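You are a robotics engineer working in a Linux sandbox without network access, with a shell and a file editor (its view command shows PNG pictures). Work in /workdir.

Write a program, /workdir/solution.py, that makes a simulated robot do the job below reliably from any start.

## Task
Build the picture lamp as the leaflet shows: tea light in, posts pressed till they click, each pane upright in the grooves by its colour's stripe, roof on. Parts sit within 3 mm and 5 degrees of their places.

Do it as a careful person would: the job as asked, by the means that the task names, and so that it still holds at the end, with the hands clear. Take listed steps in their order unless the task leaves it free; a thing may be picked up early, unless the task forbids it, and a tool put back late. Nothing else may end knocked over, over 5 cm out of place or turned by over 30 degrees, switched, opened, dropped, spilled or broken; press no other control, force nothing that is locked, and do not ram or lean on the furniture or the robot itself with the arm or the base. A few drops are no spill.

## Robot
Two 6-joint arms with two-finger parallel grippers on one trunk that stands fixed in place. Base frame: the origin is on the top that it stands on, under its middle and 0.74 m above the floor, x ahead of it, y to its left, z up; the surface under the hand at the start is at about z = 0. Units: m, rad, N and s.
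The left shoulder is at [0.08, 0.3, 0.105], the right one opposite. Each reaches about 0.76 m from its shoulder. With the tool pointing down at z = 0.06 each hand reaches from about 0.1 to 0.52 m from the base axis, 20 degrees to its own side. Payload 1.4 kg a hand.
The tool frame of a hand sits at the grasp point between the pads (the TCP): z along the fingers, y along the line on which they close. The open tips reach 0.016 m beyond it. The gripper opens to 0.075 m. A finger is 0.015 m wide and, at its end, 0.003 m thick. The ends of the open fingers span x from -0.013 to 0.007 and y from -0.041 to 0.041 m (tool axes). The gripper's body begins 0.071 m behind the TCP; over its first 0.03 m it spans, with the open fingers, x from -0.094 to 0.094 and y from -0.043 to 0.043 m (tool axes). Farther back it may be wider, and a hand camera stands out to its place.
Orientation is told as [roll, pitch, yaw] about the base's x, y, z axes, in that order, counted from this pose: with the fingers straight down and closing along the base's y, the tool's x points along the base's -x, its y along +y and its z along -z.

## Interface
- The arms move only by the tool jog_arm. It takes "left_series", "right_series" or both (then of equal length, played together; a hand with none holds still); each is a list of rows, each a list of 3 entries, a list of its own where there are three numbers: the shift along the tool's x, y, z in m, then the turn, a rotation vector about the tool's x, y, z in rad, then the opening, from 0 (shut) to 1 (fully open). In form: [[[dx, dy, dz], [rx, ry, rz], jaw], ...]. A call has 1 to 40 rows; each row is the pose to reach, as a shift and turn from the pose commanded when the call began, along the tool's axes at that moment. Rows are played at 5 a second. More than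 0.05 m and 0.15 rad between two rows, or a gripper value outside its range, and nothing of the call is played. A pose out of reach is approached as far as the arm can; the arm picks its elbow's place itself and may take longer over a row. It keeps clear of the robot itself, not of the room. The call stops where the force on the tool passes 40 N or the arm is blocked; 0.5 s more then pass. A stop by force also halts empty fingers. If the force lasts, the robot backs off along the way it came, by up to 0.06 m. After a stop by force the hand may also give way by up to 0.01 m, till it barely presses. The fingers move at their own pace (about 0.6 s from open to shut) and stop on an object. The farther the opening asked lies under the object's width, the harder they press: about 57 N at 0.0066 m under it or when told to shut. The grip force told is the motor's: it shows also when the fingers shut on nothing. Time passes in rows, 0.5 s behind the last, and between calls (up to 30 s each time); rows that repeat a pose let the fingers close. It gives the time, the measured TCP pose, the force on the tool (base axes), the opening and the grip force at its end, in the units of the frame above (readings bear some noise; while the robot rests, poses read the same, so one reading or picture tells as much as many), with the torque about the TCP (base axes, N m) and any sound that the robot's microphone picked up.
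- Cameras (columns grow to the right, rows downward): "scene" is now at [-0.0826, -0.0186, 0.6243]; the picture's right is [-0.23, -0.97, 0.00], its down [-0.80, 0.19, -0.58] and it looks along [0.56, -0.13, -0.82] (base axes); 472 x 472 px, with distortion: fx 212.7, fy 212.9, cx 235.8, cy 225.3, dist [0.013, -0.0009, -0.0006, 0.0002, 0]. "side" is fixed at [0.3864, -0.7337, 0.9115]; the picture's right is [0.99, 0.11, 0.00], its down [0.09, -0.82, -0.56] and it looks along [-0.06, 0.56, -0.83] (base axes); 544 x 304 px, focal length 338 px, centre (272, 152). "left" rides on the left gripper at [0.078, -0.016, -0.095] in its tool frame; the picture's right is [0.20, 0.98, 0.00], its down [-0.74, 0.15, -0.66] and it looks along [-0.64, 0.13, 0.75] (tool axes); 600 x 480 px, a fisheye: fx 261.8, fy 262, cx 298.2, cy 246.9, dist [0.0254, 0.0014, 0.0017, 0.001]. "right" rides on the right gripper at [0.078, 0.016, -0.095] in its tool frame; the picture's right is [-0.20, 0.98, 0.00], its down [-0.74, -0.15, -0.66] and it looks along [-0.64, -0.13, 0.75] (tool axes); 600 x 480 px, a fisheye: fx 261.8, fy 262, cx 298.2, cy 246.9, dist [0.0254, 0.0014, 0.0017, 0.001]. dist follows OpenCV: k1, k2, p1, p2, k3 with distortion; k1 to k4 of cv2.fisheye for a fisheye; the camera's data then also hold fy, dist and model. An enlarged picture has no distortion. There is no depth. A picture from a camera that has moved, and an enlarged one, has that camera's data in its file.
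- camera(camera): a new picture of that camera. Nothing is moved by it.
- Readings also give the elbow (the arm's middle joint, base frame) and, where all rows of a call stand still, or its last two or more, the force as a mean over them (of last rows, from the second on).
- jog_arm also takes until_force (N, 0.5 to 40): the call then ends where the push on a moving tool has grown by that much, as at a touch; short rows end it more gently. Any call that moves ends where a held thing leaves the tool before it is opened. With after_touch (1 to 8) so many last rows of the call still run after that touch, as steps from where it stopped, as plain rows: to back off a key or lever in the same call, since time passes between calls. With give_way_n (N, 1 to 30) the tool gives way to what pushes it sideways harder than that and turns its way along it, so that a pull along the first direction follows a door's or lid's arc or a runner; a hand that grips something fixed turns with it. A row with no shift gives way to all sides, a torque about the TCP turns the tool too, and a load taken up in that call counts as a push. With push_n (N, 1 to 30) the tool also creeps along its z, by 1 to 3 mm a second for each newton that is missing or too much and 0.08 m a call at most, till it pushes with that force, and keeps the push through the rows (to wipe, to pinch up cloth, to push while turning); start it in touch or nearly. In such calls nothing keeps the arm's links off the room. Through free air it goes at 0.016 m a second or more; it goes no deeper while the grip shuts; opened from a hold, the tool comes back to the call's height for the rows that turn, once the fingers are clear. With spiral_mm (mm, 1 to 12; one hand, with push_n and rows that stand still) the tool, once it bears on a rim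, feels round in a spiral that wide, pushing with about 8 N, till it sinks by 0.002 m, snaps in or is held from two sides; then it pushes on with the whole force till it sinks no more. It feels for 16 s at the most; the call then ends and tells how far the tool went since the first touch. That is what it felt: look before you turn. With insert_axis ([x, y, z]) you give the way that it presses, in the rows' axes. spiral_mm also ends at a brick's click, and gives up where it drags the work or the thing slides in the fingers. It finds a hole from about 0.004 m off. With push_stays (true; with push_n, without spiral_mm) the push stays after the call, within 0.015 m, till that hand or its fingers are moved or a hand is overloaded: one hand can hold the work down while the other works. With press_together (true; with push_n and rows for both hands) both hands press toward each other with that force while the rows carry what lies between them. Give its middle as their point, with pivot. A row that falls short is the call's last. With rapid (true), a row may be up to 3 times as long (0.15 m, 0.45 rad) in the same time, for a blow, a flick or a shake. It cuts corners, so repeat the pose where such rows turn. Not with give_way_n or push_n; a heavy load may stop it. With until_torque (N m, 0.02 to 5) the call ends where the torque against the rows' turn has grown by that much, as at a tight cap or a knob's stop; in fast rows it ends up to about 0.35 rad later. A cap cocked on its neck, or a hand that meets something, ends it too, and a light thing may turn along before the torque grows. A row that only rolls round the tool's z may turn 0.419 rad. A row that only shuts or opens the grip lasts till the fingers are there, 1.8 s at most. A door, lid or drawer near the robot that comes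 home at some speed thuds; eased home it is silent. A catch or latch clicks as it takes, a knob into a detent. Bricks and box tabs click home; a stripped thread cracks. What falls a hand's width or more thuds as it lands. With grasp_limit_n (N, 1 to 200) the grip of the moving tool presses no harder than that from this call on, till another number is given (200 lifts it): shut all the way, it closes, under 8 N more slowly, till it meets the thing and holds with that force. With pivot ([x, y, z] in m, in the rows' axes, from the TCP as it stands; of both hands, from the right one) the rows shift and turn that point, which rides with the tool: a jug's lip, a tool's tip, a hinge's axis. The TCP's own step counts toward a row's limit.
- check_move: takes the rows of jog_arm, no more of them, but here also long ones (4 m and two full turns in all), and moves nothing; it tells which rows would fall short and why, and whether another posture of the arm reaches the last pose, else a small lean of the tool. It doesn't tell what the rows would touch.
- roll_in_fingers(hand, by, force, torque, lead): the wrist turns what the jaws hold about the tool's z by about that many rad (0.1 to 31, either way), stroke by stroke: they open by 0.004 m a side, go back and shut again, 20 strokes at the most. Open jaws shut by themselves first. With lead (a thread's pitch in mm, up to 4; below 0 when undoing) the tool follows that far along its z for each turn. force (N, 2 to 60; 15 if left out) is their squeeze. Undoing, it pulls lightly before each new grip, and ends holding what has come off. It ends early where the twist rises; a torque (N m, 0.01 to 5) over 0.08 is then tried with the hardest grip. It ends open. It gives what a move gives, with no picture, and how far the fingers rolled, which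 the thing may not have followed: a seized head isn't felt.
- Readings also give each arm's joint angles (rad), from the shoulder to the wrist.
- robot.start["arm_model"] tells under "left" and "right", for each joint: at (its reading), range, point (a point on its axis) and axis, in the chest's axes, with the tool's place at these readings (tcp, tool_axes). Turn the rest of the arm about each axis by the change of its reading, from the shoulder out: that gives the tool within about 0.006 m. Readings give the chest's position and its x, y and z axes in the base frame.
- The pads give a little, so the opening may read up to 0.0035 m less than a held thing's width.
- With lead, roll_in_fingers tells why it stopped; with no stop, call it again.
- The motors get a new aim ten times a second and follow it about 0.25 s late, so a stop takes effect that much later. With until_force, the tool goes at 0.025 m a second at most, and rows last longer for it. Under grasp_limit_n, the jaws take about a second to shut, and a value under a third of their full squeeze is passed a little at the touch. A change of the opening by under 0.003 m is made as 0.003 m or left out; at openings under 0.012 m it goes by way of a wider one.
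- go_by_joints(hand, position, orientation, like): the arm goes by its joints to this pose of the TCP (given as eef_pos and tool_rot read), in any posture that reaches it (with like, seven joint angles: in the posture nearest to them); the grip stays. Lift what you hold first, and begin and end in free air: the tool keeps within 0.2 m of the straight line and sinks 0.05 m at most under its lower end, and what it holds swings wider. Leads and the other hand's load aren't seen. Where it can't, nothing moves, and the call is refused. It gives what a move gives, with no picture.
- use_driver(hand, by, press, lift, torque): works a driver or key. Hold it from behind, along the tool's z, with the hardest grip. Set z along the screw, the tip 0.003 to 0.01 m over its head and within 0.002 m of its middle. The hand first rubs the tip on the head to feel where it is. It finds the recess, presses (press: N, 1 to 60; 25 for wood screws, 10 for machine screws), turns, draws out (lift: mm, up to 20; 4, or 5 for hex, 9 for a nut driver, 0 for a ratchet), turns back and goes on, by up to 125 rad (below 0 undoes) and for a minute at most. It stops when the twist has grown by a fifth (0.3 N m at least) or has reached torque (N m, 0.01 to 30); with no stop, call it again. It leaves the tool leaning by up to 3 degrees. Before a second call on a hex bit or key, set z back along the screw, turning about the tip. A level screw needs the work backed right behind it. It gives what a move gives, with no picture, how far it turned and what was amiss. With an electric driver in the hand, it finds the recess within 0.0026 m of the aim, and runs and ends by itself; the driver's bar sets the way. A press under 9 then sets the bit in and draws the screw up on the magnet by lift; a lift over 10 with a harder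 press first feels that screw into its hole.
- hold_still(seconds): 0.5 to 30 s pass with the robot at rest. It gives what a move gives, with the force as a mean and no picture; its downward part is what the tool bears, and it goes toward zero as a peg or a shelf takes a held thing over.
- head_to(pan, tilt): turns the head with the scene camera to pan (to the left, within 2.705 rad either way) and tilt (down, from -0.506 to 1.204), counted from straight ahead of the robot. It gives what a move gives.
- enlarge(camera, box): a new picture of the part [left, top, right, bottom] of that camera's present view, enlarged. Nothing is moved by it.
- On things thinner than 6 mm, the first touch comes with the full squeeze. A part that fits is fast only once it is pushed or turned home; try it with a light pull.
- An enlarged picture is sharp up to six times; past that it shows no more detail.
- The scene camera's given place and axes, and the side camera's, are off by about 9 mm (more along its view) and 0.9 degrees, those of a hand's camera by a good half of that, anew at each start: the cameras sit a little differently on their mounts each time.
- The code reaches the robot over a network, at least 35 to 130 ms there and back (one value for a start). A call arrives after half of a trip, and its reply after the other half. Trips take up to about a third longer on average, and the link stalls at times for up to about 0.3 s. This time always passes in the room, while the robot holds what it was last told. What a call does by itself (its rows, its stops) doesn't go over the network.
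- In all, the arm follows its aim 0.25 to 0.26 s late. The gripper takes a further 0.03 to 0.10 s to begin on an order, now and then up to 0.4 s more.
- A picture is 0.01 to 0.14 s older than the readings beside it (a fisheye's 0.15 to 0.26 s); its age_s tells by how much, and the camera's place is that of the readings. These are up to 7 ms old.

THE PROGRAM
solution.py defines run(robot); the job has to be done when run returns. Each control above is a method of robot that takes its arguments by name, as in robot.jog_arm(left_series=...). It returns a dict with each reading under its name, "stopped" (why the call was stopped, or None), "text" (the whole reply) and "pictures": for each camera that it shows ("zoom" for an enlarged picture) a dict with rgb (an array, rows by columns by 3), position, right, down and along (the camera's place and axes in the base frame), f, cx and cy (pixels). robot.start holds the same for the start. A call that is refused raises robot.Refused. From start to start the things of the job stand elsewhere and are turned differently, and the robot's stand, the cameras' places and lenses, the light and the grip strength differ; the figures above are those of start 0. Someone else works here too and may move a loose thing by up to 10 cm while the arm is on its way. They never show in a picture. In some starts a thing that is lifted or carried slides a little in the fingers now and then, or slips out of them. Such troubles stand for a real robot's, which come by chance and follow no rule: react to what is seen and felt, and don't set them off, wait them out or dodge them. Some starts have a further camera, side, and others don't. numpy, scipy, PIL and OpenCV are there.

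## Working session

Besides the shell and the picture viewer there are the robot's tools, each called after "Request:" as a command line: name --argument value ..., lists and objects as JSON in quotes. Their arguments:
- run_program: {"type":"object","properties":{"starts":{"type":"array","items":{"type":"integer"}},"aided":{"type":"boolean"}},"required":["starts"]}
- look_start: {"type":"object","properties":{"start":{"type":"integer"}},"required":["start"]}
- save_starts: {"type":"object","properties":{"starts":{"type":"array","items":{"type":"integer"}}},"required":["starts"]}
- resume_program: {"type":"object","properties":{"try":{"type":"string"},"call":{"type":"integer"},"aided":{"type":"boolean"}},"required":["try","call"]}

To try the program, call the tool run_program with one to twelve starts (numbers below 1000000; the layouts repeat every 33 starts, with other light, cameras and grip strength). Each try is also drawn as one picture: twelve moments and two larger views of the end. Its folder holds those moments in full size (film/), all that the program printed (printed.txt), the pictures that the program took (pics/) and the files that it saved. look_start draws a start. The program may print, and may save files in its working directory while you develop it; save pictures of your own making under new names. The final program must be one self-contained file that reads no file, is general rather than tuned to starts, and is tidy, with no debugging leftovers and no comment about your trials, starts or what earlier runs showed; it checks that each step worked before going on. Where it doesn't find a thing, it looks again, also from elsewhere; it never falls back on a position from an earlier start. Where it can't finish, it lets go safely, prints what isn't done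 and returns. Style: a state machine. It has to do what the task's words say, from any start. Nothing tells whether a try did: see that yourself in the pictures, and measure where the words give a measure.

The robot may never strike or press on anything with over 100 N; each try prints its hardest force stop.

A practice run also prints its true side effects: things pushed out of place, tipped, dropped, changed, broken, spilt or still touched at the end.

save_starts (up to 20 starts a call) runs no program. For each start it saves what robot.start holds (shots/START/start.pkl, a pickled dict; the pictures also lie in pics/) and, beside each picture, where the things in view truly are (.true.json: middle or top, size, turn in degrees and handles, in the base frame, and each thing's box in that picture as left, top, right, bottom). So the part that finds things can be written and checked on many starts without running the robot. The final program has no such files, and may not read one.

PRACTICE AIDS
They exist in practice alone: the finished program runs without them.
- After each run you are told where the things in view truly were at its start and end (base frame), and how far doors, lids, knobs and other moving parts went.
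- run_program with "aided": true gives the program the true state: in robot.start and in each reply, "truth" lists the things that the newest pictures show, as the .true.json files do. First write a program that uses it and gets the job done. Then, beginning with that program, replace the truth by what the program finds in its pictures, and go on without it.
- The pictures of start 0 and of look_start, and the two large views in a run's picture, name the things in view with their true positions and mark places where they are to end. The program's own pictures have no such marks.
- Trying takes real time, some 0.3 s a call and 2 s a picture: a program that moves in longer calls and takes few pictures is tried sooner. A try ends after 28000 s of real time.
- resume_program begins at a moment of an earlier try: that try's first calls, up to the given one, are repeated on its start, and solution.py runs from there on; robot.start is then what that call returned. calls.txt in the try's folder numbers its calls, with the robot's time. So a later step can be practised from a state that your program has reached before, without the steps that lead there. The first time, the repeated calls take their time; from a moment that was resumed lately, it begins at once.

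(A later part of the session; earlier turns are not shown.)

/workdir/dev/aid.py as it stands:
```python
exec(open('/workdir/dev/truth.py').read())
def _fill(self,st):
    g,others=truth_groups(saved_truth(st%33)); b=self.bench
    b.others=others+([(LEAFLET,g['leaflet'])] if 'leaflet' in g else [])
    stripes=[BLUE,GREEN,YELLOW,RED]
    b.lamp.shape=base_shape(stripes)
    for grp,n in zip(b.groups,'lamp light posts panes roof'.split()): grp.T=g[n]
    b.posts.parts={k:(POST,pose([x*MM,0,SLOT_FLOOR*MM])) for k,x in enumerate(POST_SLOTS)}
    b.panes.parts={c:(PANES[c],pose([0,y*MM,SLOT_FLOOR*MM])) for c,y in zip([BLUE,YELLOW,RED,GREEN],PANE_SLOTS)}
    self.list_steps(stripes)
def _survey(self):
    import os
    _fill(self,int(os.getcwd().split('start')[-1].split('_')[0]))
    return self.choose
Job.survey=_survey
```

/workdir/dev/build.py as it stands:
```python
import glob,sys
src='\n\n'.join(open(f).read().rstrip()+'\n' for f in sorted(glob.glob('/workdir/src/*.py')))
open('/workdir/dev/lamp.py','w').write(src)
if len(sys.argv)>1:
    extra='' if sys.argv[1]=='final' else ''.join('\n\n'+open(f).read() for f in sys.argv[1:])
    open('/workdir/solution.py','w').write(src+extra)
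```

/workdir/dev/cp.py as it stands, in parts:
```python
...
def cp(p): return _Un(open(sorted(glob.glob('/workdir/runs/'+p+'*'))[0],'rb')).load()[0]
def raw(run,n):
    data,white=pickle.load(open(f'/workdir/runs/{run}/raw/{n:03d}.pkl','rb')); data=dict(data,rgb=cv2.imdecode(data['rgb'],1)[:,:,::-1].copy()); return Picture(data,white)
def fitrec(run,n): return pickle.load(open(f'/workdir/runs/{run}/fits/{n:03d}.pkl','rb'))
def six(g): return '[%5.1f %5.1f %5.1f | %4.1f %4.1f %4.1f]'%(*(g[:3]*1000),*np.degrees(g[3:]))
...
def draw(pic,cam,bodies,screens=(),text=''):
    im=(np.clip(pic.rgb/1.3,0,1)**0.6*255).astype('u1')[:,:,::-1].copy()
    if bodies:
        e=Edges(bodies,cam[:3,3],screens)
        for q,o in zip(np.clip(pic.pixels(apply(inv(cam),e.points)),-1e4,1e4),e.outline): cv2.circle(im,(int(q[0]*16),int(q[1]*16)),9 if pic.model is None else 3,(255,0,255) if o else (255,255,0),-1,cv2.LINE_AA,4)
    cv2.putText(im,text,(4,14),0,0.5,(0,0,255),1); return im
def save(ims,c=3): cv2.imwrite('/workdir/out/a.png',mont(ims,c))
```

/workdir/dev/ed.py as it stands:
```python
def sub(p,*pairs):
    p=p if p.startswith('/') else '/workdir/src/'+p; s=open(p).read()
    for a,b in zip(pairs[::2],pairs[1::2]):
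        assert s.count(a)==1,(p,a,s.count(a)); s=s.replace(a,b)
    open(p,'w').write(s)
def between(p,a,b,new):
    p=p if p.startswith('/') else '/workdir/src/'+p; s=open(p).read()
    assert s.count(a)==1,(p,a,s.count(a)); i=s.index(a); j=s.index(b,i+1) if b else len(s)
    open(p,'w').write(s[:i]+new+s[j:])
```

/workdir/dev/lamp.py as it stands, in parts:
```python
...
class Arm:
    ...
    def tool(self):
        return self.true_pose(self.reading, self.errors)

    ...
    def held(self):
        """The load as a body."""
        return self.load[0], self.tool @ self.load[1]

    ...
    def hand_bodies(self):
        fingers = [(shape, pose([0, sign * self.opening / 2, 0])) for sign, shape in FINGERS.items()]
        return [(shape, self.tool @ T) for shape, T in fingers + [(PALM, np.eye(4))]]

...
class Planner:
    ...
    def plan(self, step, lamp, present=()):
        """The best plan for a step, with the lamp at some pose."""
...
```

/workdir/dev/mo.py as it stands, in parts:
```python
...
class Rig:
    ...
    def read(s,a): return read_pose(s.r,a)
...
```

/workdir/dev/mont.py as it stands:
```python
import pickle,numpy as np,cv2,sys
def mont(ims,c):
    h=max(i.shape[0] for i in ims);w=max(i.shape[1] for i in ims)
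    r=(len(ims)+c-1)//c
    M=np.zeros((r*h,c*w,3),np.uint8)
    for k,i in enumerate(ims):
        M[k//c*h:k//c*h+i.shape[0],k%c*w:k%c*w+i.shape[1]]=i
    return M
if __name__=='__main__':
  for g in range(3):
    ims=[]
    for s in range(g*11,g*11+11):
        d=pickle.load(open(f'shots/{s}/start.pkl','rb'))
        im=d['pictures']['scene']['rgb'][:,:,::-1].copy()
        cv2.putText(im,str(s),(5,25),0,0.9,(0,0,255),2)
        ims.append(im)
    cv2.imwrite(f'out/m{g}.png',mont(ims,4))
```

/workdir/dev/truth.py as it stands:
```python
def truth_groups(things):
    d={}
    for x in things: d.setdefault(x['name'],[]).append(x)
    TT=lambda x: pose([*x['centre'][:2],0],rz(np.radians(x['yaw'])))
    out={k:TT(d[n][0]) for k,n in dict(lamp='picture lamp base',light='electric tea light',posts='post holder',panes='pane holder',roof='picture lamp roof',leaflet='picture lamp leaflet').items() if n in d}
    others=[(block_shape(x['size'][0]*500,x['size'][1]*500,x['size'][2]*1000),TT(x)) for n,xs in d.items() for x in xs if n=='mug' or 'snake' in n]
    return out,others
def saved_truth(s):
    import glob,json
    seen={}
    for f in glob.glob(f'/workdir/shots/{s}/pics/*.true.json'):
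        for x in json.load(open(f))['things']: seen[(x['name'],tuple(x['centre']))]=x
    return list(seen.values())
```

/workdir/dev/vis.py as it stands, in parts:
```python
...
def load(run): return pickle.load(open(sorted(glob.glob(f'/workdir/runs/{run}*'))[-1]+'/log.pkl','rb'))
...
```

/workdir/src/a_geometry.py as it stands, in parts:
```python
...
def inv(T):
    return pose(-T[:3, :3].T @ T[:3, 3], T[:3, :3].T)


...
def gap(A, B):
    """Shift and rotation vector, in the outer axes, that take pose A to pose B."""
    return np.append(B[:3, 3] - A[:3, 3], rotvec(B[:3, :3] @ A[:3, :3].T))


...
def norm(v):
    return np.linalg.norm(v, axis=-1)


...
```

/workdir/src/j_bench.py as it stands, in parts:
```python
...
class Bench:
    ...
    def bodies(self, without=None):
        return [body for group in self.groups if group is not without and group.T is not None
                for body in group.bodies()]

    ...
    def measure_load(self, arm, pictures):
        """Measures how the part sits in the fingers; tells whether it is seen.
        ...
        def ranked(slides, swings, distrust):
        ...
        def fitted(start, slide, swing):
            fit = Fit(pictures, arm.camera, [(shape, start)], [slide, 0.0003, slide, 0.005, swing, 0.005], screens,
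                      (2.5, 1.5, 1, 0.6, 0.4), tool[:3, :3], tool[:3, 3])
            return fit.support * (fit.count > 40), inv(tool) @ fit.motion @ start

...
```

```bash
cd /workdir && cat > /tmp/e.py <<'E'
exec(open('/workdir/dev/ed.py').read())
between('j_bench.py','        def fitted(start, slide, swing):',None,'''        def fitted(start, slide, swing):
            fit = Fit(pictures, arm.camera, [(shape, start)], [slide, 0.0003, slide, 0.005, swing, 0.005], screens,
                      (2.5, 1.5, 1, 0.6, 0.4), tool[:3, :3], tool[:3, 3])
            seat = inv(tool) @ fit.motion @ start
            return fit.support * (fit.count > 40) - 6 * norm((seat @ inv(arm.grasped))[:3, 3]), seat

        if not len(pattern.points):
            return False
        swings = np.linspace(-0.45, 0.45, 181)
        merit, seat = fitted(next(ranked([0.0], swings, 0.5)), 0.0001, 0.003)
        if merit < 0.68:
            starts = [tool @ arm.load[1], *itertools.islice(ranked([0.0], swings, 0), 2),
                      *itertools.islice(ranked(np.linspace(-0.015, 0.015, 21), swings[::5], [1, 1, 0.05]), 4)]
            better, slid = max((fitted(start, 0.002, 0.03) for start in starts), key=lambda result: result[0])
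            if better > max(merit + 0.08, 0.5):
                merit, seat = better, slid
                arm.grasped = slid
        if merit > 0.45:
            arm.load = shape, seat
        return merit > 0.45
''')
E
python3 /tmp/e.py && python3 dev/build.py && cat > /tmp/a.py <<'E'
exec(open('/workdir/dev/cp.py').read())
import time
j=cp('024_start16/cp/0634_withdraw'); arm=j.plan.arm; ims=[]; g0=arm.grasped
_F=Fit
class Fit(_F):
    def __init__(s,p,c,b,*a,**k):
        super().__init__(p,c,b,*a,**k); seat=inv(arm.tool)@s.motion@b[0][1]
        print('    sup %.2f/%d'%(s.support,s.count),six(gap(np.eye(4),seat@inv(g0))))
for n in (316,318,320):
    r=fitrec('024_start16',n); pics=[raw('024_start16',k) for k in r['pics']]
    arm.reading=pics[-1].T@inv(arm.given_mount); arm.errors[6:]=0; arm.errors[6:]=gap(arm.tool,r['camera']@inv(arm.mount)); arm.grasped=g0
    t=time.time(); print(n,j.bench.measure_load(arm,pics),six(gap(np.eye(4),arm.load[1]@inv(g0))),arm.grasped is g0,time.time()-t, arm.held[1]@[0,0,.049,1])
    if n>316: ims+=[draw(p,arm.camera,[arm.held],arm.hand_bodies()+j.bench.bodies()) for p in pics]
save(ims,2)
E
python3 /tmp/a.py
```

```text
    sup 0.73/193 [  0.0  -0.2  -0.0 | -0.1 -0.1  0.3]
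316 True [  0.0  -0.2  -0.0 | -0.1 -0.1  0.3] True 0.037572622299194336 [ 0.27 -0.21  0.17  1.  ]
    sup 0.38/186 [ -0.0  -0.0   0.0 |  0.0 -0.3  0.1]
    sup 0.47/180 [ -1.2  -0.1  -1.3 | -0.1 -1.2  0.5]
    sup 0.83/193 [  1.0  -0.1   1.2 |  0.3 -12.7 -0.0]
    sup 0.84/193 [  1.2  -0.0   0.9 |  0.3 -12.8 -0.1]
    sup 0.84/193 [  1.2   0.0   0.8 |  0.3 -12.9 -0.1]
    sup 0.83/193 [  1.2  -0.0   0.9 |  0.3 -12.7 -0.0]
    sup 0.84/194 [  1.0  -0.2   1.4 |  0.2 -12.3  0.0]
    sup 0.83/186 [  1.7   0.5  -4.5 |  0.1 -12.4  0.1]
318 True [  1.2   0.0   0.8 |  0.3 -12.9 -0.1] False 0.8925068378448486 [ 0.27 -0.21  0.16  1.  ]
    sup 0.30/198 [ -0.0  -0.1  -0.0 |  0.0 -0.0  0.1]
    sup 0.81/208 [  1.4   0.1   0.4 |  0.3 -13.0 -0.1]
    sup 0.83/209 [  1.1  -0.0   1.1 |  0.2 -12.7 -0.0]
    sup 0.82/208 [  1.2   0.0   0.8 |  0.2 -12.9 -0.1]
    sup 0.82/208 [  1.4   0.1   0.6 |  0.3 -13.0 -0.1]
    sup 0.82/210 [  1.0  -0.2   1.5 |  0.1 -12.6 -0.0]
    sup 0.81/196 [  1.9   0.5  -4.4 |  0.1 -12.5  0.1]
    sup 0.73/202 [  1.3   0.2  -2.2 |  0.0 -12.0  0.1]
320 True [  1.1  -0.0   1.1 |  0.2 -12.7 -0.0] False 0.8056252002716064 [ 0.27 -0.21  0.18  1.  ]
```

```bash
cd /workdir && python3 dev/build.py dev/aid.py dev/hook.py && rm -rf runs/01[0-9]_* runs/02[0-2]_*/raw runs/02[0-2]_*/pics
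```

```text
(no output)
```

Request:
run_program --starts '[26,16,5]'

```text
start 26: the program ran to its end; ended at 462 s after 388 calls; force stops 0; side effects: gr pane green is still touched; picture: runs/025_start26/film.png
truly, at the start (base frame, m): picture lamp base middle [0.197, 0.075, 0.013], turned 97.0 degrees; electric tea light middle [0.136, -0.048, 0.018], turned -45.0 degrees; red picture pane middle [0.382, -0.155, 0.054], turned -63.0 degrees; blue picture pane middle [0.309, -0.192, 0.054], turned -63.0 degrees; green picture pane middle [0.422, -0.135, 0.054], turned -63.0 degrees; yellow picture pane middle [0.347, -0.173, 0.054], turned -63.0 degrees; picture lamp roof middle [0.489, 0.113, 0.028], turned -19.0 degrees; corner post middle [0.346, 0.3, 0.06], turned -96.0 degrees; corner post middle [0.341, 0.255, 0.06], turned -96.0 degrees; corner post middle [0.336, 0.211, 0.06], turned -96.0 degrees; corner post middle [0.331, 0.166, 0.06], turned -96.0 degrees; post holder middle [0.339, 0.233, 0.015], turned -96.0 degrees; pane holder middle [0.364, -0.164, 0.012], turned -63.0 degrees; picture lamp leaflet middle [0.703, 0.087, 0.133], turned -89.0 degrees; snake plant middle [0.705, -0.578, 0.25], turned -71.0 degrees
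truly, at the end (base frame, m): picture lamp base middle [0.197, 0.075, 0.013], turned 97.0 degrees; electric tea light middle [0.197, 0.074, 0.037], turned -43.0 degrees; red picture pane middle [0.244, 0.081, 0.068], turned 97.0 degrees; blue picture pane middle [0.191, 0.123, 0.068], turned 7.0 degrees; green picture pane middle [0.145, 0.076, 0.167], turned -83.0 degrees; yellow picture pane middle [0.202, 0.027, 0.068], turned 7.0 degrees; picture lamp roof middle [0.489, 0.113, 0.028], turned -19.0 degrees; corner post middle [0.155, 0.022, 0.064], turned -173.0 degrees; corner post middle [0.25, 0.033, 0.064], turned -173.0 degrees; corner post middle [0.143, 0.117, 0.064], turned -83.0 degrees; corner post middle [0.238, 0.128, 0.064], turned -83.0 degrees; post holder middle [0.34, 0.233, 0.015], turned -96.0 degrees; pane holder middle [0.367, -0.162, 0.012], turned -65.0 degrees
DEV Setback('the green pane sticks')

start 16: the program ran to its end; ended at 294 s after 312 calls; force stops 0; side effects: gr post3 is still touched; picture: runs/025_start16/film.png
truly, at the start (base frame, m): picture lamp base middle [0.252, -0.229, 0.013], turned -160.0 degrees; electric tea light middle [0.324, -0.403, 0.018], turned -40.0 degrees; red picture pane middle [0.344, -0.552, 0.054], turned -102.0 degrees; blue picture pane middle [0.264, -0.536, 0.054], turned -102.0 degrees; green picture pane middle [0.388, -0.562, 0.054], turned -102.0 degrees; yellow picture pane middle [0.305, -0.544, 0.054], turned -102.0 degrees; picture lamp roof middle [0.505, -0.001, 0.028], turned -79.0 degrees; corner post middle [0.276, 0.11, 0.06], turned -108.0 degrees; corner post middle [0.261, 0.068, 0.06], turned -108.0 degrees; corner post middle [0.247,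 0.025, 0.06], turned -108.0 degrees; corner post middle [0.233, -0.018, 0.06], turned -108.0 degrees; picture lamp leaflet middle [0.644, -0.309, 0.133], turned -85.0 degrees; pane holder middle [0.325, -0.548, 0.012], turned -102.0 degrees; post holder middle [0.254, 0.046, 0.015], turned -108.0 degrees; mug middle [0.714, 0.378, 0.048], turned 53.0 degrees
truly, at the end (base frame, m): picture lamp base middle [0.252, -0.229, 0.013], turned -160.0 degrees; electric tea light middle [0.251, -0.229, 0.037], turned -22.0 degrees; red picture pane middle [0.344, -0.552, 0.054], turned -102.0 degrees; blue picture pane middle [0.264, -0.536, 0.054], turned -102.0 degrees; green picture pane middle [0.388, -0.562, 0.054], turned -102.0 degrees; yellow picture pane middle [0.305, -0.544, 0.054], turned -102.0 degrees; picture lamp roof middle [0.505, -0.001, 0.028], turned -79.0 degrees; corner post middle [0.28, -0.168, 0.064], turned -160.0 degrees; corner post middle [0.313, -0.258, 0.064], turned -160.0 degrees; corner post middle [0.221, -0.292, 0.086], turned 111.0 degrees; corner post middle [0.233, -0.018, 0.06], turned -108.0 degrees; pane holder middle [0.325, -0.548, 0.012], turned -102.0 degrees; post holder middle [0.254, 0.046, 0.015], turned -108.0 degrees; picture lamp leaflet middle [0.644, -0.309, 0.133], turned -85.0 degrees
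DEV Setback('the post 1 does not go in')

start 5: the program ran to its end; ended at 305 s after 307 calls; force stops 0; side effects: gr post2 is still touched; picture: runs/025_start5/film.png
truly, at the start (base frame, m): picture lamp base middle [0.251, 0.16, 0.013], turned 22.0 degrees; electric tea light middle [0.065, 0.122, 0.018], turned -166.0 degrees; red picture pane middle [0.22, -0.17, 0.054], turned -124.0 degrees; blue picture pane middle [0.153, -0.125, 0.054], turned -124.0 degrees; green picture pane middle [0.257, -0.195, 0.054], turned -124.0 degrees; yellow picture pane middle [0.187, -0.148, 0.054], turned -124.0 degrees; picture lamp roof middle [0.496, 0.136, 0.028], turned -139.0 degrees; corner post middle [0.498, 0.345, 0.06], turned -136.0 degrees; corner post middle [0.465, 0.314, 0.06], turned -136.0 degrees; corner post middle [0.433, 0.283, 0.06], turned -136.0 degrees; corner post middle [0.4, 0.252, 0.06], turned -136.0 degrees; snake plant middle [0.026, -0.611, 0.25], turned -121.0 degrees; pane holder middle [0.204, -0.159, 0.012], turned -124.0 degrees; post holder middle [0.449, 0.299, 0.015], turned -136.0 degrees; picture lamp leaflet middle [0.513, -0.175, 0.133], turned -142.0 degrees
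truly, at the end (base frame, m): picture lamp base middle [0.251, 0.16, 0.013], turned 22.0 degrees; electric tea light middle [0.25, 0.159, 0.037], turned -137.0 degrees; red picture pane middle [0.22, -0.17, 0.054], turned -124.0 degrees; blue picture pane middle [0.153, -0.125, 0.054], turned -124.0 degrees; green picture pane middle [0.257, -0.195, 0.054], turned -124.0 degrees; yellow picture pane middle [0.187, -0.148, 0.054], turned -124.0 degrees; picture lamp roof middle [0.496, 0.136, 0.028], turned -139.0 degrees; corner post middle [0.224, 0.098, 0.064], turned 113.0 degrees; corner post middle [0.189, 0.195, 0.088], turned -158.0 degrees; corner post middle [0.278, 0.222, 0.064], turned -68.0 degrees; corner post middle [0.313, 0.133, 0.064], turned -158.0 degrees; post holder middle [0.449, 0.299, 0.015], turned -136.0 degrees; pane holder middle [0.204, -0.159, 0.012], turned -124.0 degrees; picture lamp leaflet middle [0.513, -0.175, 0.133], turned -142.0 degrees
DEV Setback('the post 2 does not go in')
```

```bash
cd /workdir; grep -v "  fit\|  kf\|jog" runs/025_start16/trace.txt | tail -62 | cut -c1-200
```

```text
  198 c197 == grasp
  204 c202 == carry
  212 c205 watch [ 1.9 11.1 54. ] rot [ 18.4 -10.2  -1.2] F [ 2.5 -1.  -3. ] lag [0.9 1.  0.6] inhand [ -1.5  -0.3   1.1 | -0.0 -0.8  0.3] open 15.2
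  212 c205 == line_up
  216 c208 watch [ 2.7  1.  18. ] rot [ 11.  -10.9  -0.2] F [-1.5  0.8  1.4] lag [-1.   1.8 -0.2] inhand [ -0.7  -0.2   0.8 | -0.1 -0.3  0.2] open 15.2
  218 c211 watch [ 2.   0.9 12.5] rot [ 10.9 -10.8   0.2] F [0.4 0.3 1.7] lag [0.8 0.4 0.3] inhand [ -0.3  -0.0   0.7 | -0.2 -0.0  0.1] open 15.2
  218 c211 == enter
  219 c214 watch [1.8 0.1 7.7] rot [ 10.8 -10.7   0.2] F [0.1 1.8 2.1] lag [0.1 1.  0.2] inhand [ -0.2  -0.0   0.7 | -0.2 -0.0  0.1] open 15.2
  223 c218 watch [-1.2 -1.9  8.7] rot [ 11.9 -11.5   0.1] F [-2.9 -1.8  9.6] lag [-1.   0.7 -1.5] inhand [ -0.2   0.0   0.7 | -0.3 -0.0  0.1] open 15.2
  226 c222 watch [ 0.1 -2.4  8.9] rot [-0.3  0.5  0.2] F [-2.5 -1.7 17.4] lag [-0.7  2.6 -3.4] inhand [  1.1  -0.8   0.2 |  0.3  0.8  0.2] open 15.2
  226 c222 == withdraw
  228 c225 watch [ 0.7 -2.2 20. ] rot [-0.5  0.4  0.3] F [-1.5 -1.4 -2.5] lag [-1.  -1.   0.5] inhand [  0.9  -0.7   0.2 |  0.2  0.7  0.0] open 15.2
  228 c225 == line_up
  231 c228 watch [ 1.1  1.  18.3] rot [ 11.1 -10.5   0.2] F [0.5 1.6 1.9] lag [ 1.7  0.2 -0.2] inhand [  1.6  -0.7   0.0 |  0.2  1.1  0.1] open 15.2
  232 c231 watch [ 2.  -0.7 12.6] rot [ 10.7 -10.9   0.1] F [0.7 0.5 1.4] lag [0.3 1.6 0.2] inhand [  1.7  -0.6  -0.0 |  0.1  1.2  0.0] open 15.2
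  234 c234 watch [ 3.5  1.6 12.3] rot [ 11.1 -11.8  -0.4] F [-0.9 -0.4  0.9] lag [-0.5  0.2  0.2] inhand [  0.9  -0.8   0.2 |  0.3  0.7  0.1] open 15.2
  234 c234 == enter
  236 c237 watch [4.8 3.6 8.3] rot [ 11.7 -11.6  -0.2] F [-0.7  0.5  0.9] lag [-1.2 -1.1 -0.4] inhand [  1.1  -0.8   0.2 |  0.3  0.8  0.2] open 15.2
  239 c241 watch [-1.  -1.6  8.7] rot [ 12.1 -11.5  -0. ] F [-3.  -2.4  8.3] lag [-0.5  0.3 -1.3] inhand [  1.2  -0.7   0.2 |  0.2  0.9  0.1] open 15.2
  242 c245 watch [-1.5 -1.8  8.7] rot [0.1 1.1 0.2] F [-1.3 -1.8 14.8] lag [-0.1  2.4 -3.3] inhand [  3.4  -0.9  -0.7 |  0.4  2.3  0.1] open 15.2
  242 c245 == withdraw
  244 c248 watch [-1.8 -2.2 20.1] rot [ 0.1  1.  -0.2] F [ 1.3 -1.4 -1.6] lag [ 1.  -0.6  0.3] inhand [  3.4  -0.8  -0.7 |  0.3  2.3  0.0] open 15.2
  244 c248 == line_up
  247 c251 watch [ 3.5  1.1 18.4] rot [ 10.9 -11.4  -0.1] F [0.  1.3 2. ] lag [-0.3  0.6  0.1] inhand [  3.2  -0.8  -0.7 |  0.2  2.2  0.1] open 15.2
  249 c254 watch [ 3.3  1.3 12.8] rot [ 10.8 -11.4  -0.1] F [-1.9 -0.   1.2] lag [-0.8  0.1  0. ] inhand [  3.2  -0.9  -0.6 |  0.3  2.2  0.1] open 15.2
  249 c254 == enter
  250 c257 watch [3.4 0.5 8.3] rot [ 10.8 -11.4  -0. ] F [-1.2  1.3  2. ] lag [-0.2 -0.3 -0.4] inhand [  3.4  -0.8  -0.7 |  0.3  2.3  0.1] open 15.2
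  255 c262 watch [ 0.2 -2.7  8.5] rot [ 11.6 -11.7   0.2] F [-1.4 -2.8 10.9] lag [-1.2  1.4 -1.9] inhand [  3.4  -0.8  -0.7 |  0.2  2.3  0.1] open 15.2
  258 c266 watch [-0.1 -3.   8.6] rot [-0.1  2.1  0.5] F [-2.6 -2.  16.3] lag [-3.1  3.4 -4.4] inhand [  8.7  -0.9  -3.0 |  0.4  5.8  0.1] open 15.2
  258 c266 == withdraw
  260 c269 watch [-0.2 -3.  19.9] rot [-0.2  2.   0.5] F [ 1.5 -2.7 -3.9] lag [ 0.5 -1.  -0.1] inhand [  8.6  -0.8  -3.0 |  0.3  5.8  0.0] open 15.2
  260 c269 == line_up
  264 c272 watch [ 4.1  1.4 18.4] rot [ 10.8 -11.7  -0.3] F [0.3 1.1 1.4] lag [-0.1 -0.   0.3] inhand [  8.0  -1.0  -2.7 |  0.4  5.4  0.1] open 15.2
  265 c275 watch [ 3.6  0.3 14. ] rot [ 10.9 -11.7   0.1] F [-0.1  0.8  0.7] lag [ 0.3  0.8 -0.7] inhand [  8.0  -1.0  -2.7 |  0.4  5.4  0.1] open 15.2
  265 c275 == enter
  267 c278 watch [3.3 0.3 8.6] rot [ 10.9 -11.6   0.3] F [-0.4  1.1  1. ] lag [-0.3  1.  -0.4] inhand [  8.1  -0.9  -2.8 |  0.4  5.5  0.2] open 15.2
  270 c282 watch [ 1.7 -5.8  8.2] rot [ 10.8 -12.3   1.9] F [-1.8 -0.5  8.5] lag [-1.9  1.4 -1.6] inhand [  7.7  -0.8  -2.6 |  0.3  5.2  0.1] open 15.2
  274 c286 watch [ 2.9 -6.6  8.3] rot [-1.1 -1.3  0.4] F [-2.  -1.1 11.6] lag [-0.9  5.1 -3.4] inhand [  6.4  -1.2  -2.0 |  0.5  4.3  0.0] open 15.2
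  274 c286 == withdraw
  276 c289 watch [ 1.8 -6.3 21.3] rot [-1.2 -0.7  0. ] F [ 1.8 -1.4 -2.7] lag [ 0.8 -0.7 -0.5] inhand [  7.5  -0.9  -2.5 |  0.3  5.1  0.1] open 15.2
  276 c289 == line_up
  279 c292 watch [ 3.6  0.3 17.6] rot [ 10.7 -11.3   0.2] F [-0.6  1.6  1.6] lag [-0.6  0.4  0.7] inhand [  7.5  -1.0  -2.5 |  0.4  5.0  0.1] open 15.2
  280 c295 watch [ 2.6 -0.2 12.5] rot [ 10.9 -10.6   0.2] F [0.4 1.9 2.2] lag [-0.9  1.6  0.2] inhand [  8.7  -0.8  -3.0 |  0.3  5.8  0.1] open 15.2
  282 c298 watch [ 4.3  1.7 12.8] rot [ 11.3 -11.8  -0.3] F [ 2.2 -0.9  2.3] lag [-0.7 -0.1 -0.5] inhand [  7.6  -1.0  -2.6 |  0.4  5.1  0.1] open 15.2
  282 c298 == enter
  284 c302 watch [4.7 3.3 8.2] rot [ 11.6 -11.6  -0.2] F [-0.8  1.5  1.9] lag [-1.7 -0.8 -0.9] inhand [  7.7  -0.9  -2.6 |  0.4  5.1  0.1] open 15.2
  289 c307 watch [ 2.  -3.5  8.1] rot [ 11.2 -11.9   1.5] F [-1.8 -0.5 13.1] lag [-2.7  0.2 -2.8] inhand [  8.1  -0.9  -2.8 |  0.4  5.4  0.2] open 15.2
  292 c311 watch [ 1.9 -3.8  8.2] rot [-0.1  0.   0.4] F [-2.5 -2.1 16.3] lag [-2.2  3.8 -4.9] inhand [  9.4  -0.9  -3.4 |  0.4  6.3  0.1] open 15.2
  292 c311 == withdraw
  294 c312 Traceback (most recent call last):
  File "solution.py", line 1762, in run
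    _run(_S['robot'])
    ~~~~^^^^^^^^^^^^^
  File "solution.py", line 1650, in run
    state = state()
  File "solution.py", line 1745, in g
    return f(s,*a,**k)
  File "solution.py", line 1571, in withdraw
    raise Setback(f"the {self.plan.step.name} does not go in")
<run_path>.Setback: the post 1 does not go in

  294 c312 cpu 43.37653413100001
```

```bash
cd /workdir && grep -v "  fit\|  kf\|jog" runs/025_start5/trace.txt | tail -52 | cut -c1-200
```

```text
  231 c219 watch [-3.6  1.3 21.1] rot [ 0.6  2.7 -0.2] F [-0.5  1.2 -2.8] lag [-0.   0.4 -0.8] inhand [  3.8   0.4  -1.6 | -0.2  2.7  0.4] open 15.4
  231 c219 == line_up
  234 c222 watch [-0.4 -2.9 18.9] rot [-11.1 -10.4   0.1] F [ 1.1 -1.2  1.8] lag [1.9 1.9 0.3] inhand [  3.7   0.5  -1.6 | -0.2  2.6  0.4] open 15.4
  236 c225 watch [ 1.3  0.  12.6] rot [-11.  -11.1  -0.1] F [ 1.  -1.   1.6] lag [ 1.1 -1.3 -0.1] inhand [  3.7   0.4  -1.6 | -0.2  2.7  0.4] open 15.4
  237 c228 watch [ 3.  -1.7 12. ] rot [-11.1 -11.2  -0.2] F [-0.3 -1.2  2.2] lag [-0.4 -0.2  0.5] inhand [  3.8   0.4  -1.6 | -0.2  2.7  0.5] open 15.4
  237 c228 == enter
  239 c231 watch [ 7.3 -1.   7.8] rot [-11.  -14.1   0.2] F [-0.1 -1.   2. ] lag [-0.2 -0.2  0.5] inhand [ -0.5   1.0   0.1 | -0.5 -0.1  0.5] open 15.4
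  242 c235 watch [-2.4  0.5  8.3] rot [-12.5  -9.6   0. ] F [-2.4  0.8  7.8] lag [-2.  -0.1 -1.2] inhand [  3.9   0.4  -1.6 | -0.2  2.8  0.3] open 15.4
  245 c239 watch [-2.9  1.   8.2] rot [-0.   3.9  0. ] F [-1.5  2.3 14.7] lag [-2.7 -1.2 -3.2] inhand [ 11.7   0.6  -5.2 | -0.3  8.1  0.3] open 15.4
  245 c239 == withdraw
  249 c242 watch [-2.9  0.7 19.5] rot [0.1 3.9 0.2] F [-0.2  0.7 -2.3] lag [-0.8  0.6  0.4] inhand [ 11.8   0.4  -5.2 | -0.3  8.1  0.3] open 15.4
  249 c242 == line_up
  253 c245 watch [ 3.1 -1.9 18.9] rot [-11.  -11.7  -0.3] F [ 0.5 -2.1  1.4] lag [0.9 0.4 0.3] inhand [ 10.9   0.5  -4.8 | -0.3  7.5  0.4] open 15.4
  254 c248 watch [ 3.  -1.2 12.9] rot [-11.2 -11.1   0.1] F [-2.8 -0.9  2.3] lag [-1.1 -0.8  0.1] inhand [ 11.7   0.4  -5.2 | -0.3  8.1  0.3] open 15.4
  254 c248 == enter
  256 c251 watch [3.4 0.5 7.7] rot [-11.  -11.4   0.2] F [-0.3 -0.5  1. ] lag [ 0.  -1.4  0.2] inhand [ 11.7   0.4  -5.2 | -0.3  8.1  0.3] open 15.4
  259 c255 watch [-3.6  2.3  7.6] rot [-11.8 -11.    0. ] F [-3.8  0.1  6.1] lag [ 0.4 -0.8 -1. ] inhand [ 11.8   0.3  -5.2 | -0.3  8.1  0.3] open 15.4
  262 c259 watch [2.7 3.5 7.5] rot [ 0.4 -0.7  0. ] F [-2.3  0.8 11.7] lag [-0.5 -3.3 -3.2] inhand [ 11.4   0.8  -5.0 | -0.4  7.9  0.6] open 15.4
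  262 c259 == withdraw
  265 c262 watch [-1.7  3.5 19.6] rot [0.3 2.2 0.4] F [ 0.5  1.5 -2.3] lag [ 0.  -0.   0.6] inhand [ 15.5   0.4  -7.3 | -0.3 10.7  0.2] open 15.4
  265 c262 == line_up
  268 c265 watch [ 1.8 -1.7 19.5] rot [-11.1 -10.8   0.1] F [ 1.2 -0.6  1.6] lag [ 0.2  0.2 -0.1] inhand [ 15.7   0.2  -7.5 | -0.2 10.9  0.3] open 15.4
  270 c268 watch [ 2.4 -0.9 13.1] rot [-11.3 -11.7  -0.3] F [-0.9 -1.   0.7] lag [ 0.1 -1.  -0.4] inhand [ 15.7   0.1  -7.4 | -0.1 10.9  0.4] open 15.4
  270 c268 == enter
  272 c272 watch [ 1.9 -0.6  9.8] rot [-11.1 -10.8   0.1] F [-1.   0.5  2. ] lag [-0.6 -0.8 -2. ] inhand [ 17.2  -0.0  -9.5 | -0.1 11.9  0.4] open 15.4
  278 c276 watch [0.2 3.8 8.2] rot [-11.6 -12.   -0.2] F [-3.6  0.6  9.7] lag [-0.7 -2.  -2. ] inhand [ 17.2  -0.1  -9.6 | -0.1 11.9  0.4] open 15.4
  281 c280 watch [0.6 4.3 8.9] rot [ 1.1  3.6 -0. ] F [-2.   1.1 11. ] lag [-4.8 -2.8 -4.3] inhand [ 23.8   0.2 -14.6 | -0.3 17.2  0.4] open 15.4
  281 c280 == withdraw
  285 c283 watch [ 0.9  5.7 21.3] rot [ 1.4  3.7 -0. ] F [ 0.9  1.8 -2.3] lag [-0.7 -0.7 -0.5] inhand [ 23.9   0.1 -14.6 | -0.2 17.2  0.5] open 15.4
  285 c283 == line_up
  288 c286 watch [ 2.4  4.2 17.1] rot [ -8.7 -12.   -2.3] F [-0.2 -1.   0.8] lag [ 0.5 -0.1  0.6] inhand [ 23.1   0.2 -14.0 | -0.2 16.6  0.5] open 15.4
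  290 c289 watch [ 2.   2.2 12.8] rot [ -9.8 -11.2  -1.7] F [-1.5 -0.5  1.5] lag [ 0.2 -0.6 -0.2] inhand [ 23.9  -0.0 -14.6 | -0.1 17.2  0.4] open 15.4
  292 c292 watch [ 2.9  2.7 11.7] rot [ -9.8 -11.2  -1.5] F [-3.3 -0.5  1.1] lag [-0.1 -0.4 -0.4] inhand [ 23.9  -0.0 -14.6 | -0.1 17.3  0.4] open 15.4
  294 c295 watch [ 4.7  2.2 11.1] rot [ -9.8 -11.8  -1.5] F [ 1.   0.1 -0.2] lag [-0.2  0.1  0.3] inhand [ 23.8  -0.0 -14.6 | -0.1 17.2  0.4] open 15.4
  294 c295 == enter
  296 c298 watch [3.6 2.7 8. ] rot [ -9.4 -11.9  -2. ] F [1.2 1.  1.1] lag [ 0.2  0.4 -0.4] inhand [ 23.9  -0.0 -14.6 | -0.1 17.2  0.4] open 15.4
  299 c302 watch [ 3.3 11.5  8.4] rot [ -7.1 -12.9  -5.7] F [-3.6 -0.4  8.6] lag [-2.5  1.8 -2.9] inhand [ 23.9  -0.0 -14.6 | -0.1 17.2  0.4] open 15.4
  302 c306 watch [ 6.9 12.3  8.7] rot [ 2.7 -1.5 -0.6] F [-3.6  1.5  9.4] lag [-3.5 -7.2 -4. ] inhand [ 23.9   0.5 -14.6 | -0.3 17.2  0.6] open 15.4
  302 c306 == withdraw
  305 c307 Traceback (most recent call last):
  File "solution.py", line 1762, in run
    _run(_S['robot'])
    ~~~~^^^^^^^^^^^^^
  File "solution.py", line 1650, in run
    state = state()
  File "solution.py", line 1745, in g
    return f(s,*a,**k)
  File "solution.py", line 1571, in withdraw
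    raise Setback(f"the {self.plan.step.name} does not go in")
<run_path>.Setback: the post 2 does not go in

  305 c307 cpu 53.268342447
```

```bash
cd /workdir; for s in 16 5; do echo START $s; grep -v "  fit\|  kf\|jog" runs/025_start$s/trace.txt | awk '/reach post/{f=1} f' | grep -A4 "== reach\|== enter" | grep -v "grasp\|carry\|line_up\|^--" | head -40 | cut -c1-170; done; cat dev/raw.py dev/fits.py
```

```text
START 16
   56 c044 == reach post 3 right tilt 20 z 94 cost 0.13
   74 c057 watch [ 0.9  1.2 52.8] rot [ 10.8 -10.6  -0.2] F [2.1 0.5 1.9] lag [ 0.5  0.1 -0.1] inhand [  1.6  -0.9   0.3 |  0.0  0.1  0.1] open 14.9
   79 c063 == enter
   81 c066 watch [2.6 1.4 9. ] rot [ 11.4 -11.2   0.1] F [ 0.4 -0.5  1.5] lag [ 0.4 -0.1 -1. ] inhand [  2.5  -0.6  -0.0 | -0.1  0.6  0.3] open 14.9
   85 c071 watch [1.  0.3 6.2] rot [ 11.9 -11.7   0.3] F [ 1.2 -0.1  1.2] lag [-1.6 -0.6 -1.5] inhand [  2.6  -0.4  -0.1 | -0.3  0.7  0.2] open 14.9
   88 c075 watch [ 1.5 -0.1  2.9] rot [ 0.1 -0.7  0. ] F [-2.8 -0.9 -2. ] lag [ 0.1 -0.6 -0. ] inhand [  2.0  -0.6   0.1 | -0.1  0.4  0.2] open 14.9
   88 c075 == lower
   99 c086 == reach post 2 right tilt 20 z 94 cost 0.13
  116 c099 watch [ 2.2 -1.3 52. ] rot [-10.7 -11.5   0.7] F [1.4 0.8 1.7] lag [0.9 1.8 0.2] inhand [ -0.5   0.1  -0.7 | -0.3 -0.3  0.3] open 15.2
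  121 c105 == enter
  122 c108 watch [ 2.3 -1.8  8.4] rot [-11.5 -11.2  -0.1] F [1.6 0.3 1.8] lag [ 0.4  0.1 -0.2] inhand [  0.0   0.2  -0.9 | -0.4  0.1  0.4] open 15.2
  126 c112 watch [-0.6  2.5  8.6] rot [-11.5 -11.5  -0.1] F [-1.8  0.9  7.9] lag [-0.4 -0.2 -2.5] inhand [  0.5   0.2  -1.0 | -0.4  0.4  0.3] open 15.2
  129 c116 watch [-1.2  2.9  8.8] rot [ 0.4  0.2 -0.4] F [-2.4  2.3 11. ] lag [ 1.3 -1.7 -3.8] inhand [  1.5   0.3  -1.4 | -0.4  1.0  0.3] open 15.2
  129 c116 == withdraw
  136 c125 == enter
  138 c129 watch [ 2.1 -2.6  7.8] rot [-11.5 -11.2  -0.2] F [ 2.3 -0.4  1.6] lag [ 0.7  0.2 -0.7] inhand [  0.6  -0.1  -1.1 | -0.2  0.4  0.3] open 15.2
  141 c133 watch [-0.1  2.   8.5] rot [-11.5 -11.4  -0.1] F [-4.5  2.   8. ] lag [-1.   0.8 -3.2] inhand [  1.6   0.2  -1.4 | -0.4  1.1  0.2] open 15.2
  144 c137 watch [4.3 1.6 8.4] rot [ 0.1 -0.6 -0.5] F [-2.8  2.7  9.6] lag [-2.8 -1.1 -4.8] inhand [  2.6  -0.7  -1.9 |  0.1  1.8  0.1] open 15.2
  144 c137 == withdraw
  151 c146 == enter
  152 c149 watch [ 3.8 -2.5  8.5] rot [-11.6 -12.2   0. ] F [-1.9 -1.4  0.8] lag [ 0.5 -0.   0.4] inhand [  3.9  -0.5  -2.4 |  0.1  2.7  0.2] open 15.2
  156 c153 watch [-1.9  2.9  8.2] rot [-11.3 -10.2  -0.6] F [-5.   1.5  7.1] lag [-1.2  0.5 -2.7] inhand [  6.6  -0.1  -3.6 | -0.2  4.4  0.2] open 15.2
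  159 c157 watch [-3.6  3.7 10.8] rot [ 0.7  3.1 -0.5] F [-4.7  1.3 10. ] lag [-2.1 -1.7 -3.4] inhand [ 13.0   0.1  -9.2 | -0.0  8.8  0.2] open 15.2
  159 c157 == withdraw
  168 c166 == enter
  169 c169 watch [ 2.6 -1.4  9. ] rot [-11.3 -10.9   0.1] F [ 0.3 -1.9  1.6] lag [-0.1 -0.8 -1. ] inhand [ 12.9   0.1  -9.2 | -0.1  8.8  0.2] open 15.2
  174 c175 watch [ 0.3 -0.6  5.7] rot [-12.2 -11.7  -0.7] F [-0.2 -0.5  1.7] lag [-1.1  1.5 -2. ] inhand [ 13.0  -0.0  -9.2 | -0.0  8.8  0.2] open 15.2
  178 c179 watch [ 0.3 -0.1  1.6] rot [-0.   0.1 -0.5] F [-2.1  1.4  0.7] lag [-0.1  1.1  0.6] inhand [ 13.0   0.1  -9.2 | -0.1  8.8  0.2] open 15.2
  178 c179 == lower
  191 c192 == reach post 1 right tilt 20 z 94 cost 0.51
  212 c205 watch [ 1.9 11.1 54. ] rot [ 18.4 -10.2  -1.2] F [ 2.5 -1.  -3. ] lag [0.9 1.  0.6] inhand [ -1.5  -0.3   1.1 | -0.0 -0.8  0.3] open 15.2
  218 c211 == enter
  219 c214 watch [1.8 0.1 7.7] rot [ 10.8 -10.7   0.2] F [0.1 1.8 2.1] lag [0.1 1.  0.2] inhand [ -0.2  -0.0   0.7 | -0.2 -0.0  0.1] open 15.2
  223 c218 watch [-1.2 -1.9  8.7] rot [ 11.9 -11.5   0.1] F [-2.9 -1.8  9.6] lag [-1.   0.7 -1.5] inhand [ -0.2   0.0   0.7 | -0.3 -0.0  0.1] open 15.2
  226 c222 watch [ 0.1 -2.4  8.9] rot [-0.3  0.5  0.2] F [-2.5 -1.7 17.4] lag [-0.7  2.6 -3.4] inhand [  1.1  -0.8   0.2 |  0.3  0.8  0.2] open 15.2
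  226 c222 == withdraw
  234 c234 == enter
  236 c237 watch [4.8 3.6 8.3] rot [ 11.7 -11.6  -0.2] F [-0.7  0.5  0.9] lag [-1.2 -1.1 -0.4] inhand [  1.1  -0.8   0.2 |  0.3  0.8  0.2] open 15.2
  239 c241 watch [-1.  -1.6  8.7] rot [ 12.1 -11.5  -0. ] F [-3.  -2.4  8.3] lag [-0.5  0.3 -1.3] inhand [  1.2  -0.7   0.2 |  0.2  0.9  0.1] open 15.2
  242 c245 watch [-1.5 -1.8  8.7] rot [0.1 1.1 0.2] F [-1.3 -1.8 14.8] lag [-0.1  2.4 -3.3] inhand [  3.4  -0.9  -0.7 |  0.4  2.3  0.1] open 15.2
START 5
   54 c043 == reach post 4 left tilt 20 z 94 cost 0.18
   69 c055 watch [-0.3 -2.1 48.1] rot [ 10.6 -10.4  -0.2] F [2.  3.  1.5] lag [-0.3  0.1  1.8] inhand [ -0.9   1.0  -0.3 | -0.8 -1.1 -0.2] open 15.4
   74 c061 == enter
   76 c064 watch [2.6 1.5 9.1] rot [ 11.5 -11.3   0.3] F [-0.4  0.4  3.1] lag [ 0.4  0.7 -0.5] inhand [  0.3   0.8  -0.7 | -0.7 -0.3 -0.3] open 15.4
   81 c070 watch [-0.3  0.4  6.1] rot [ 11.8 -11.7   0.3] F [ 1.2 -0.3  1.6] lag [-0.9 -1.5 -2.4] inhand [  0.6   0.7  -0.9 | -0.6 -0.1 -0.3] open 15.4
   84 c074 watch [-0.5  0.3  2.3] rot [0.4 0.2 0.2] F [-2.9 -2.6  0.8] lag [ 1.4  0.  -0.7] inhand [  0.8   0.4  -0.9 | -0.5 -0.0 -0.3] open 15.4
   84 c074 == lower
   94 c084 == reach post 3 left tilt 20 z 94 cost 0.16
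  114 c096 watch [-1.1  3.9 48.5] rot [ 12.3 -10.9  -0.2] F [ 0.3 -0.9  1.2] lag [ 2.6 -2.7  0.6] inhand [ -1.4   0.3   0.6 | -0.3 -1.0 -0.0] open 15.4
  119 c102 == enter
  120 c105 watch [0.4 1.9 8.3] rot [ 10.9 -10.3  -0. ] F [0.1 0.8 1.5] lag [ 0.4  0.2 -0.4] inhand [  0.5  -0.1  -0.1 | -0.1  0.2  0.0] open 15.4
  124 c109 watch [ 1.4 -3.7  8.8] rot [ 11.3 -12.3  -0. ] F [-2.9 -1.6  9.6] lag [-0.9  0.6 -2.4] inhand [ -0.2  -0.0   0.2 | -0.1 -0.2 -0.0] open 15.4
  127 c113 watch [ 6.5 -3.2  8.8] rot [-0.4 -1.3  0. ] F [-3.7 -1.4 13.1] lag [-3.5  2.6 -4.9] inhand [  0.0   0.1   0.1 | -0.1 -0.0  0.2] open 15.4
  127 c113 == withdraw
  134 c122 == enter
  135 c125 watch [3.5 1.6 8.2] rot [ 11.6 -11.6  -0.1] F [ 0.4 -0.6  1.6] lag [-0.1  0.3  0.2] inhand [  3.5  -0.2  -1.2 | -0.1  2.2 -0.0] open 15.4
  142 c132 watch [6.  1.3 6.7] rot [ 12.5 -14.1  -0.1] F [ 0.5 -0.7  2.7] lag [-2.5 -2.  -3.1] inhand [  0.5   0.2  -0.1 | -0.2  0.3  0.2] open 15.4
  145 c136 watch [5.7 1.  1.4] rot [ 0.2 -1.6  0.1] F [-2.1 -1.8 -2.9] lag [-2.4 -0.5 -1.9] inhand [  0.0   0.2   0.1 | -0.1 -0.0  0.2] open 15.4
  145 c136 == lower
  156 c147 == reach post 1 left tilt 20 z 94 cost 0.21
  173 c159 watch [ 2.8 -1.3 51.9] rot [-10.2 -11.2  -0.5] F [ 1.8 -2.   2.1] lag [ 1.3  0.  -1.4] inhand [ -1.2   0.8  -0.9 | -0.5 -1.2 -0.1] open 15.4
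  178 c165 == enter
  180 c168 watch [ 2.3 -1.4  8.2] rot [-11.6 -11.1   0.4] F [ 2.2 -0.   4.3] lag [ 1.1 -0.3 -0.1] inhand [  0.4   0.5  -1.5 | -0.4 -0.0 -0.3] open 15.4
  183 c172 watch [-0.6 -0.3  6.6] rot [-11.9 -11.5   0.4] F [-1.  -0.6  1.6] lag [-1.5  0.8 -0.9] inhand [  0.9   0.4  -1.7 | -0.4  0.2 -0.4] open 15.4
  186 c176 watch [ 0.6 -0.3  2.7] rot [-0.4 -0.5 -0. ] F [-1.3  3.7 -3. ] lag [ 1.4 -0.   0.7] inhand [ -0.2   0.4  -1.3 | -0.3 -0.5 -0.1] open 15.4
  186 c176 == lower
  197 c187 == reach post 2 left tilt 20 z 94 cost 0.29
  215 c199 watch [ 3.3 -0.  49.7] rot [-11.3 -12.3  -0.9] F [ 0.4 -0.1  0.2] lag [ 0.4 -0.9 -0.4] inhand [ -0.7  -0.1   0.2 |  0.1 -0.3  0.3] open 15.4
  220 c205 == enter
  222 c208 watch [ 1.4 -1.1  7.3] rot [-11.3 -10.8   0.1] F [ 0.3 -0.8  1.5] lag [ 1.2 -0.4  0.4] inhand [ -0.6  -0.2   0.1 |  0.2 -0.2  0.3] open 15.4
  225 c212 watch [-4.9  0.9  8.7] rot [-12.1 -10.9   0.1] F [-3.5  1.2  7.5] lag [ 1.7  0.3 -1.8] inhand [ -0.7  -0.2   0.1 |  0.2 -0.3  0.3] open 15.4
  228 c216 watch [-3.6  1.4  9. ] rot [ 0.3  2.5 -0.1] F [-1.6  2.7 16.8] lag [ 0.3 -1.2 -3.5] inhand [  3.9   0.6  -1.6 | -0.3  2.8  0.3] open 15.4
  228 c216 == withdraw
  237 c228 == enter
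  239 c231 watch [ 7.3 -1.   7.8] rot [-11.  -14.1   0.2] F [-0.1 -1.   2. ] lag [-0.2 -0.2  0.5] inhand [ -0.5   1.0   0.1 | -0.5 -0.1  0.5] open 15.4
  242 c235 watch [-2.4  0.5  8.3] rot [-12.5  -9.6   0. ] F [-2.4  0.8  7.8] lag [-2.  -0.1 -1.2] inhand [  3.9   0.4  -1.6 | -0.2  2.8  0.3] open 15.4
  245 c239 watch [-2.9  1.   8.2] rot [-0.   3.9  0. ] F [-1.5  2.3 14.7] lag [-2.7 -1.2 -3.2] inhand [ 11.7   0.6  -5.2 | -0.3  8.1  0.3] open 15.4
  245 c239 == withdraw
  254 c248 == enter
  256 c251 watch [3.4 0.5 7.7] rot [-11.  -11.4   0.2] F [-0.3 -0.5  1. ] lag [ 0.  -1.4  0.2] inhand [ 11.7   0.4  -5.2 | -0.3  8.1  0.3] open 15.4
import sys,glob,cv2,pickle,numpy as np; sys.path.insert(0,'/workdir/dev')
from mont import mont
# usage: raw.py RUN cols call... : zoom pictures (raw, brightened) taken at these calls
run=sorted(glob.glob(f'/workdir/runs/{sys.argv[1]}') or glob.glob(f'/workdir/runs/{sys.argv[1]}*'))[-1]
ims=[]
for a in sys.argv[3:]:
    for f in sorted(glob.glob(run+'/fits/*.pkl')):
        d=pickle.load(open(f,'rb'))
        if d['call']==int(a):
            data,white=pickle.load(open(run+'/raw/%03d.pkl'%d['pics'][-1],'rb'))
            im=cv2.imdecode(data['rgb'],1); im=(np.clip(im/white[::-1]/1.0,0,1)**0.55*255).astype('u1')
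            cv2.putText(im,'c'+a,(4,14),0,0.5,(0,0,255),1); ims.append(im); break
cv2.imwrite('/workdir/out/a.png',mont(ims,int(sys.argv[2])))
import sys,glob,cv2; sys.path.insert(0,'/workdir/dev')
from mont import mont
run=sorted(glob.glob(f'/workdir/runs/{sys.argv[1]}') or glob.glob(f'/workdir/runs/{sys.argv[1]}*'))[-1]
ims=[]
for a in sys.argv[3:]:
    f=f'{run}/fits/{int(a):03d}.jpg' if a.isdigit() else glob.glob(f'{run}/pics/{int(a[1:]):03d}*.png')[0]
    ims.append(cv2.imread(f))
cv2.imwrite('/workdir/out/a.png',mont(ims,int(sys.argv[2])))
```

```bash
cd /workdir && python3 dev/raw.py 025_start16 3 211 214 218 222 237 241
```

```text
(no output)
```

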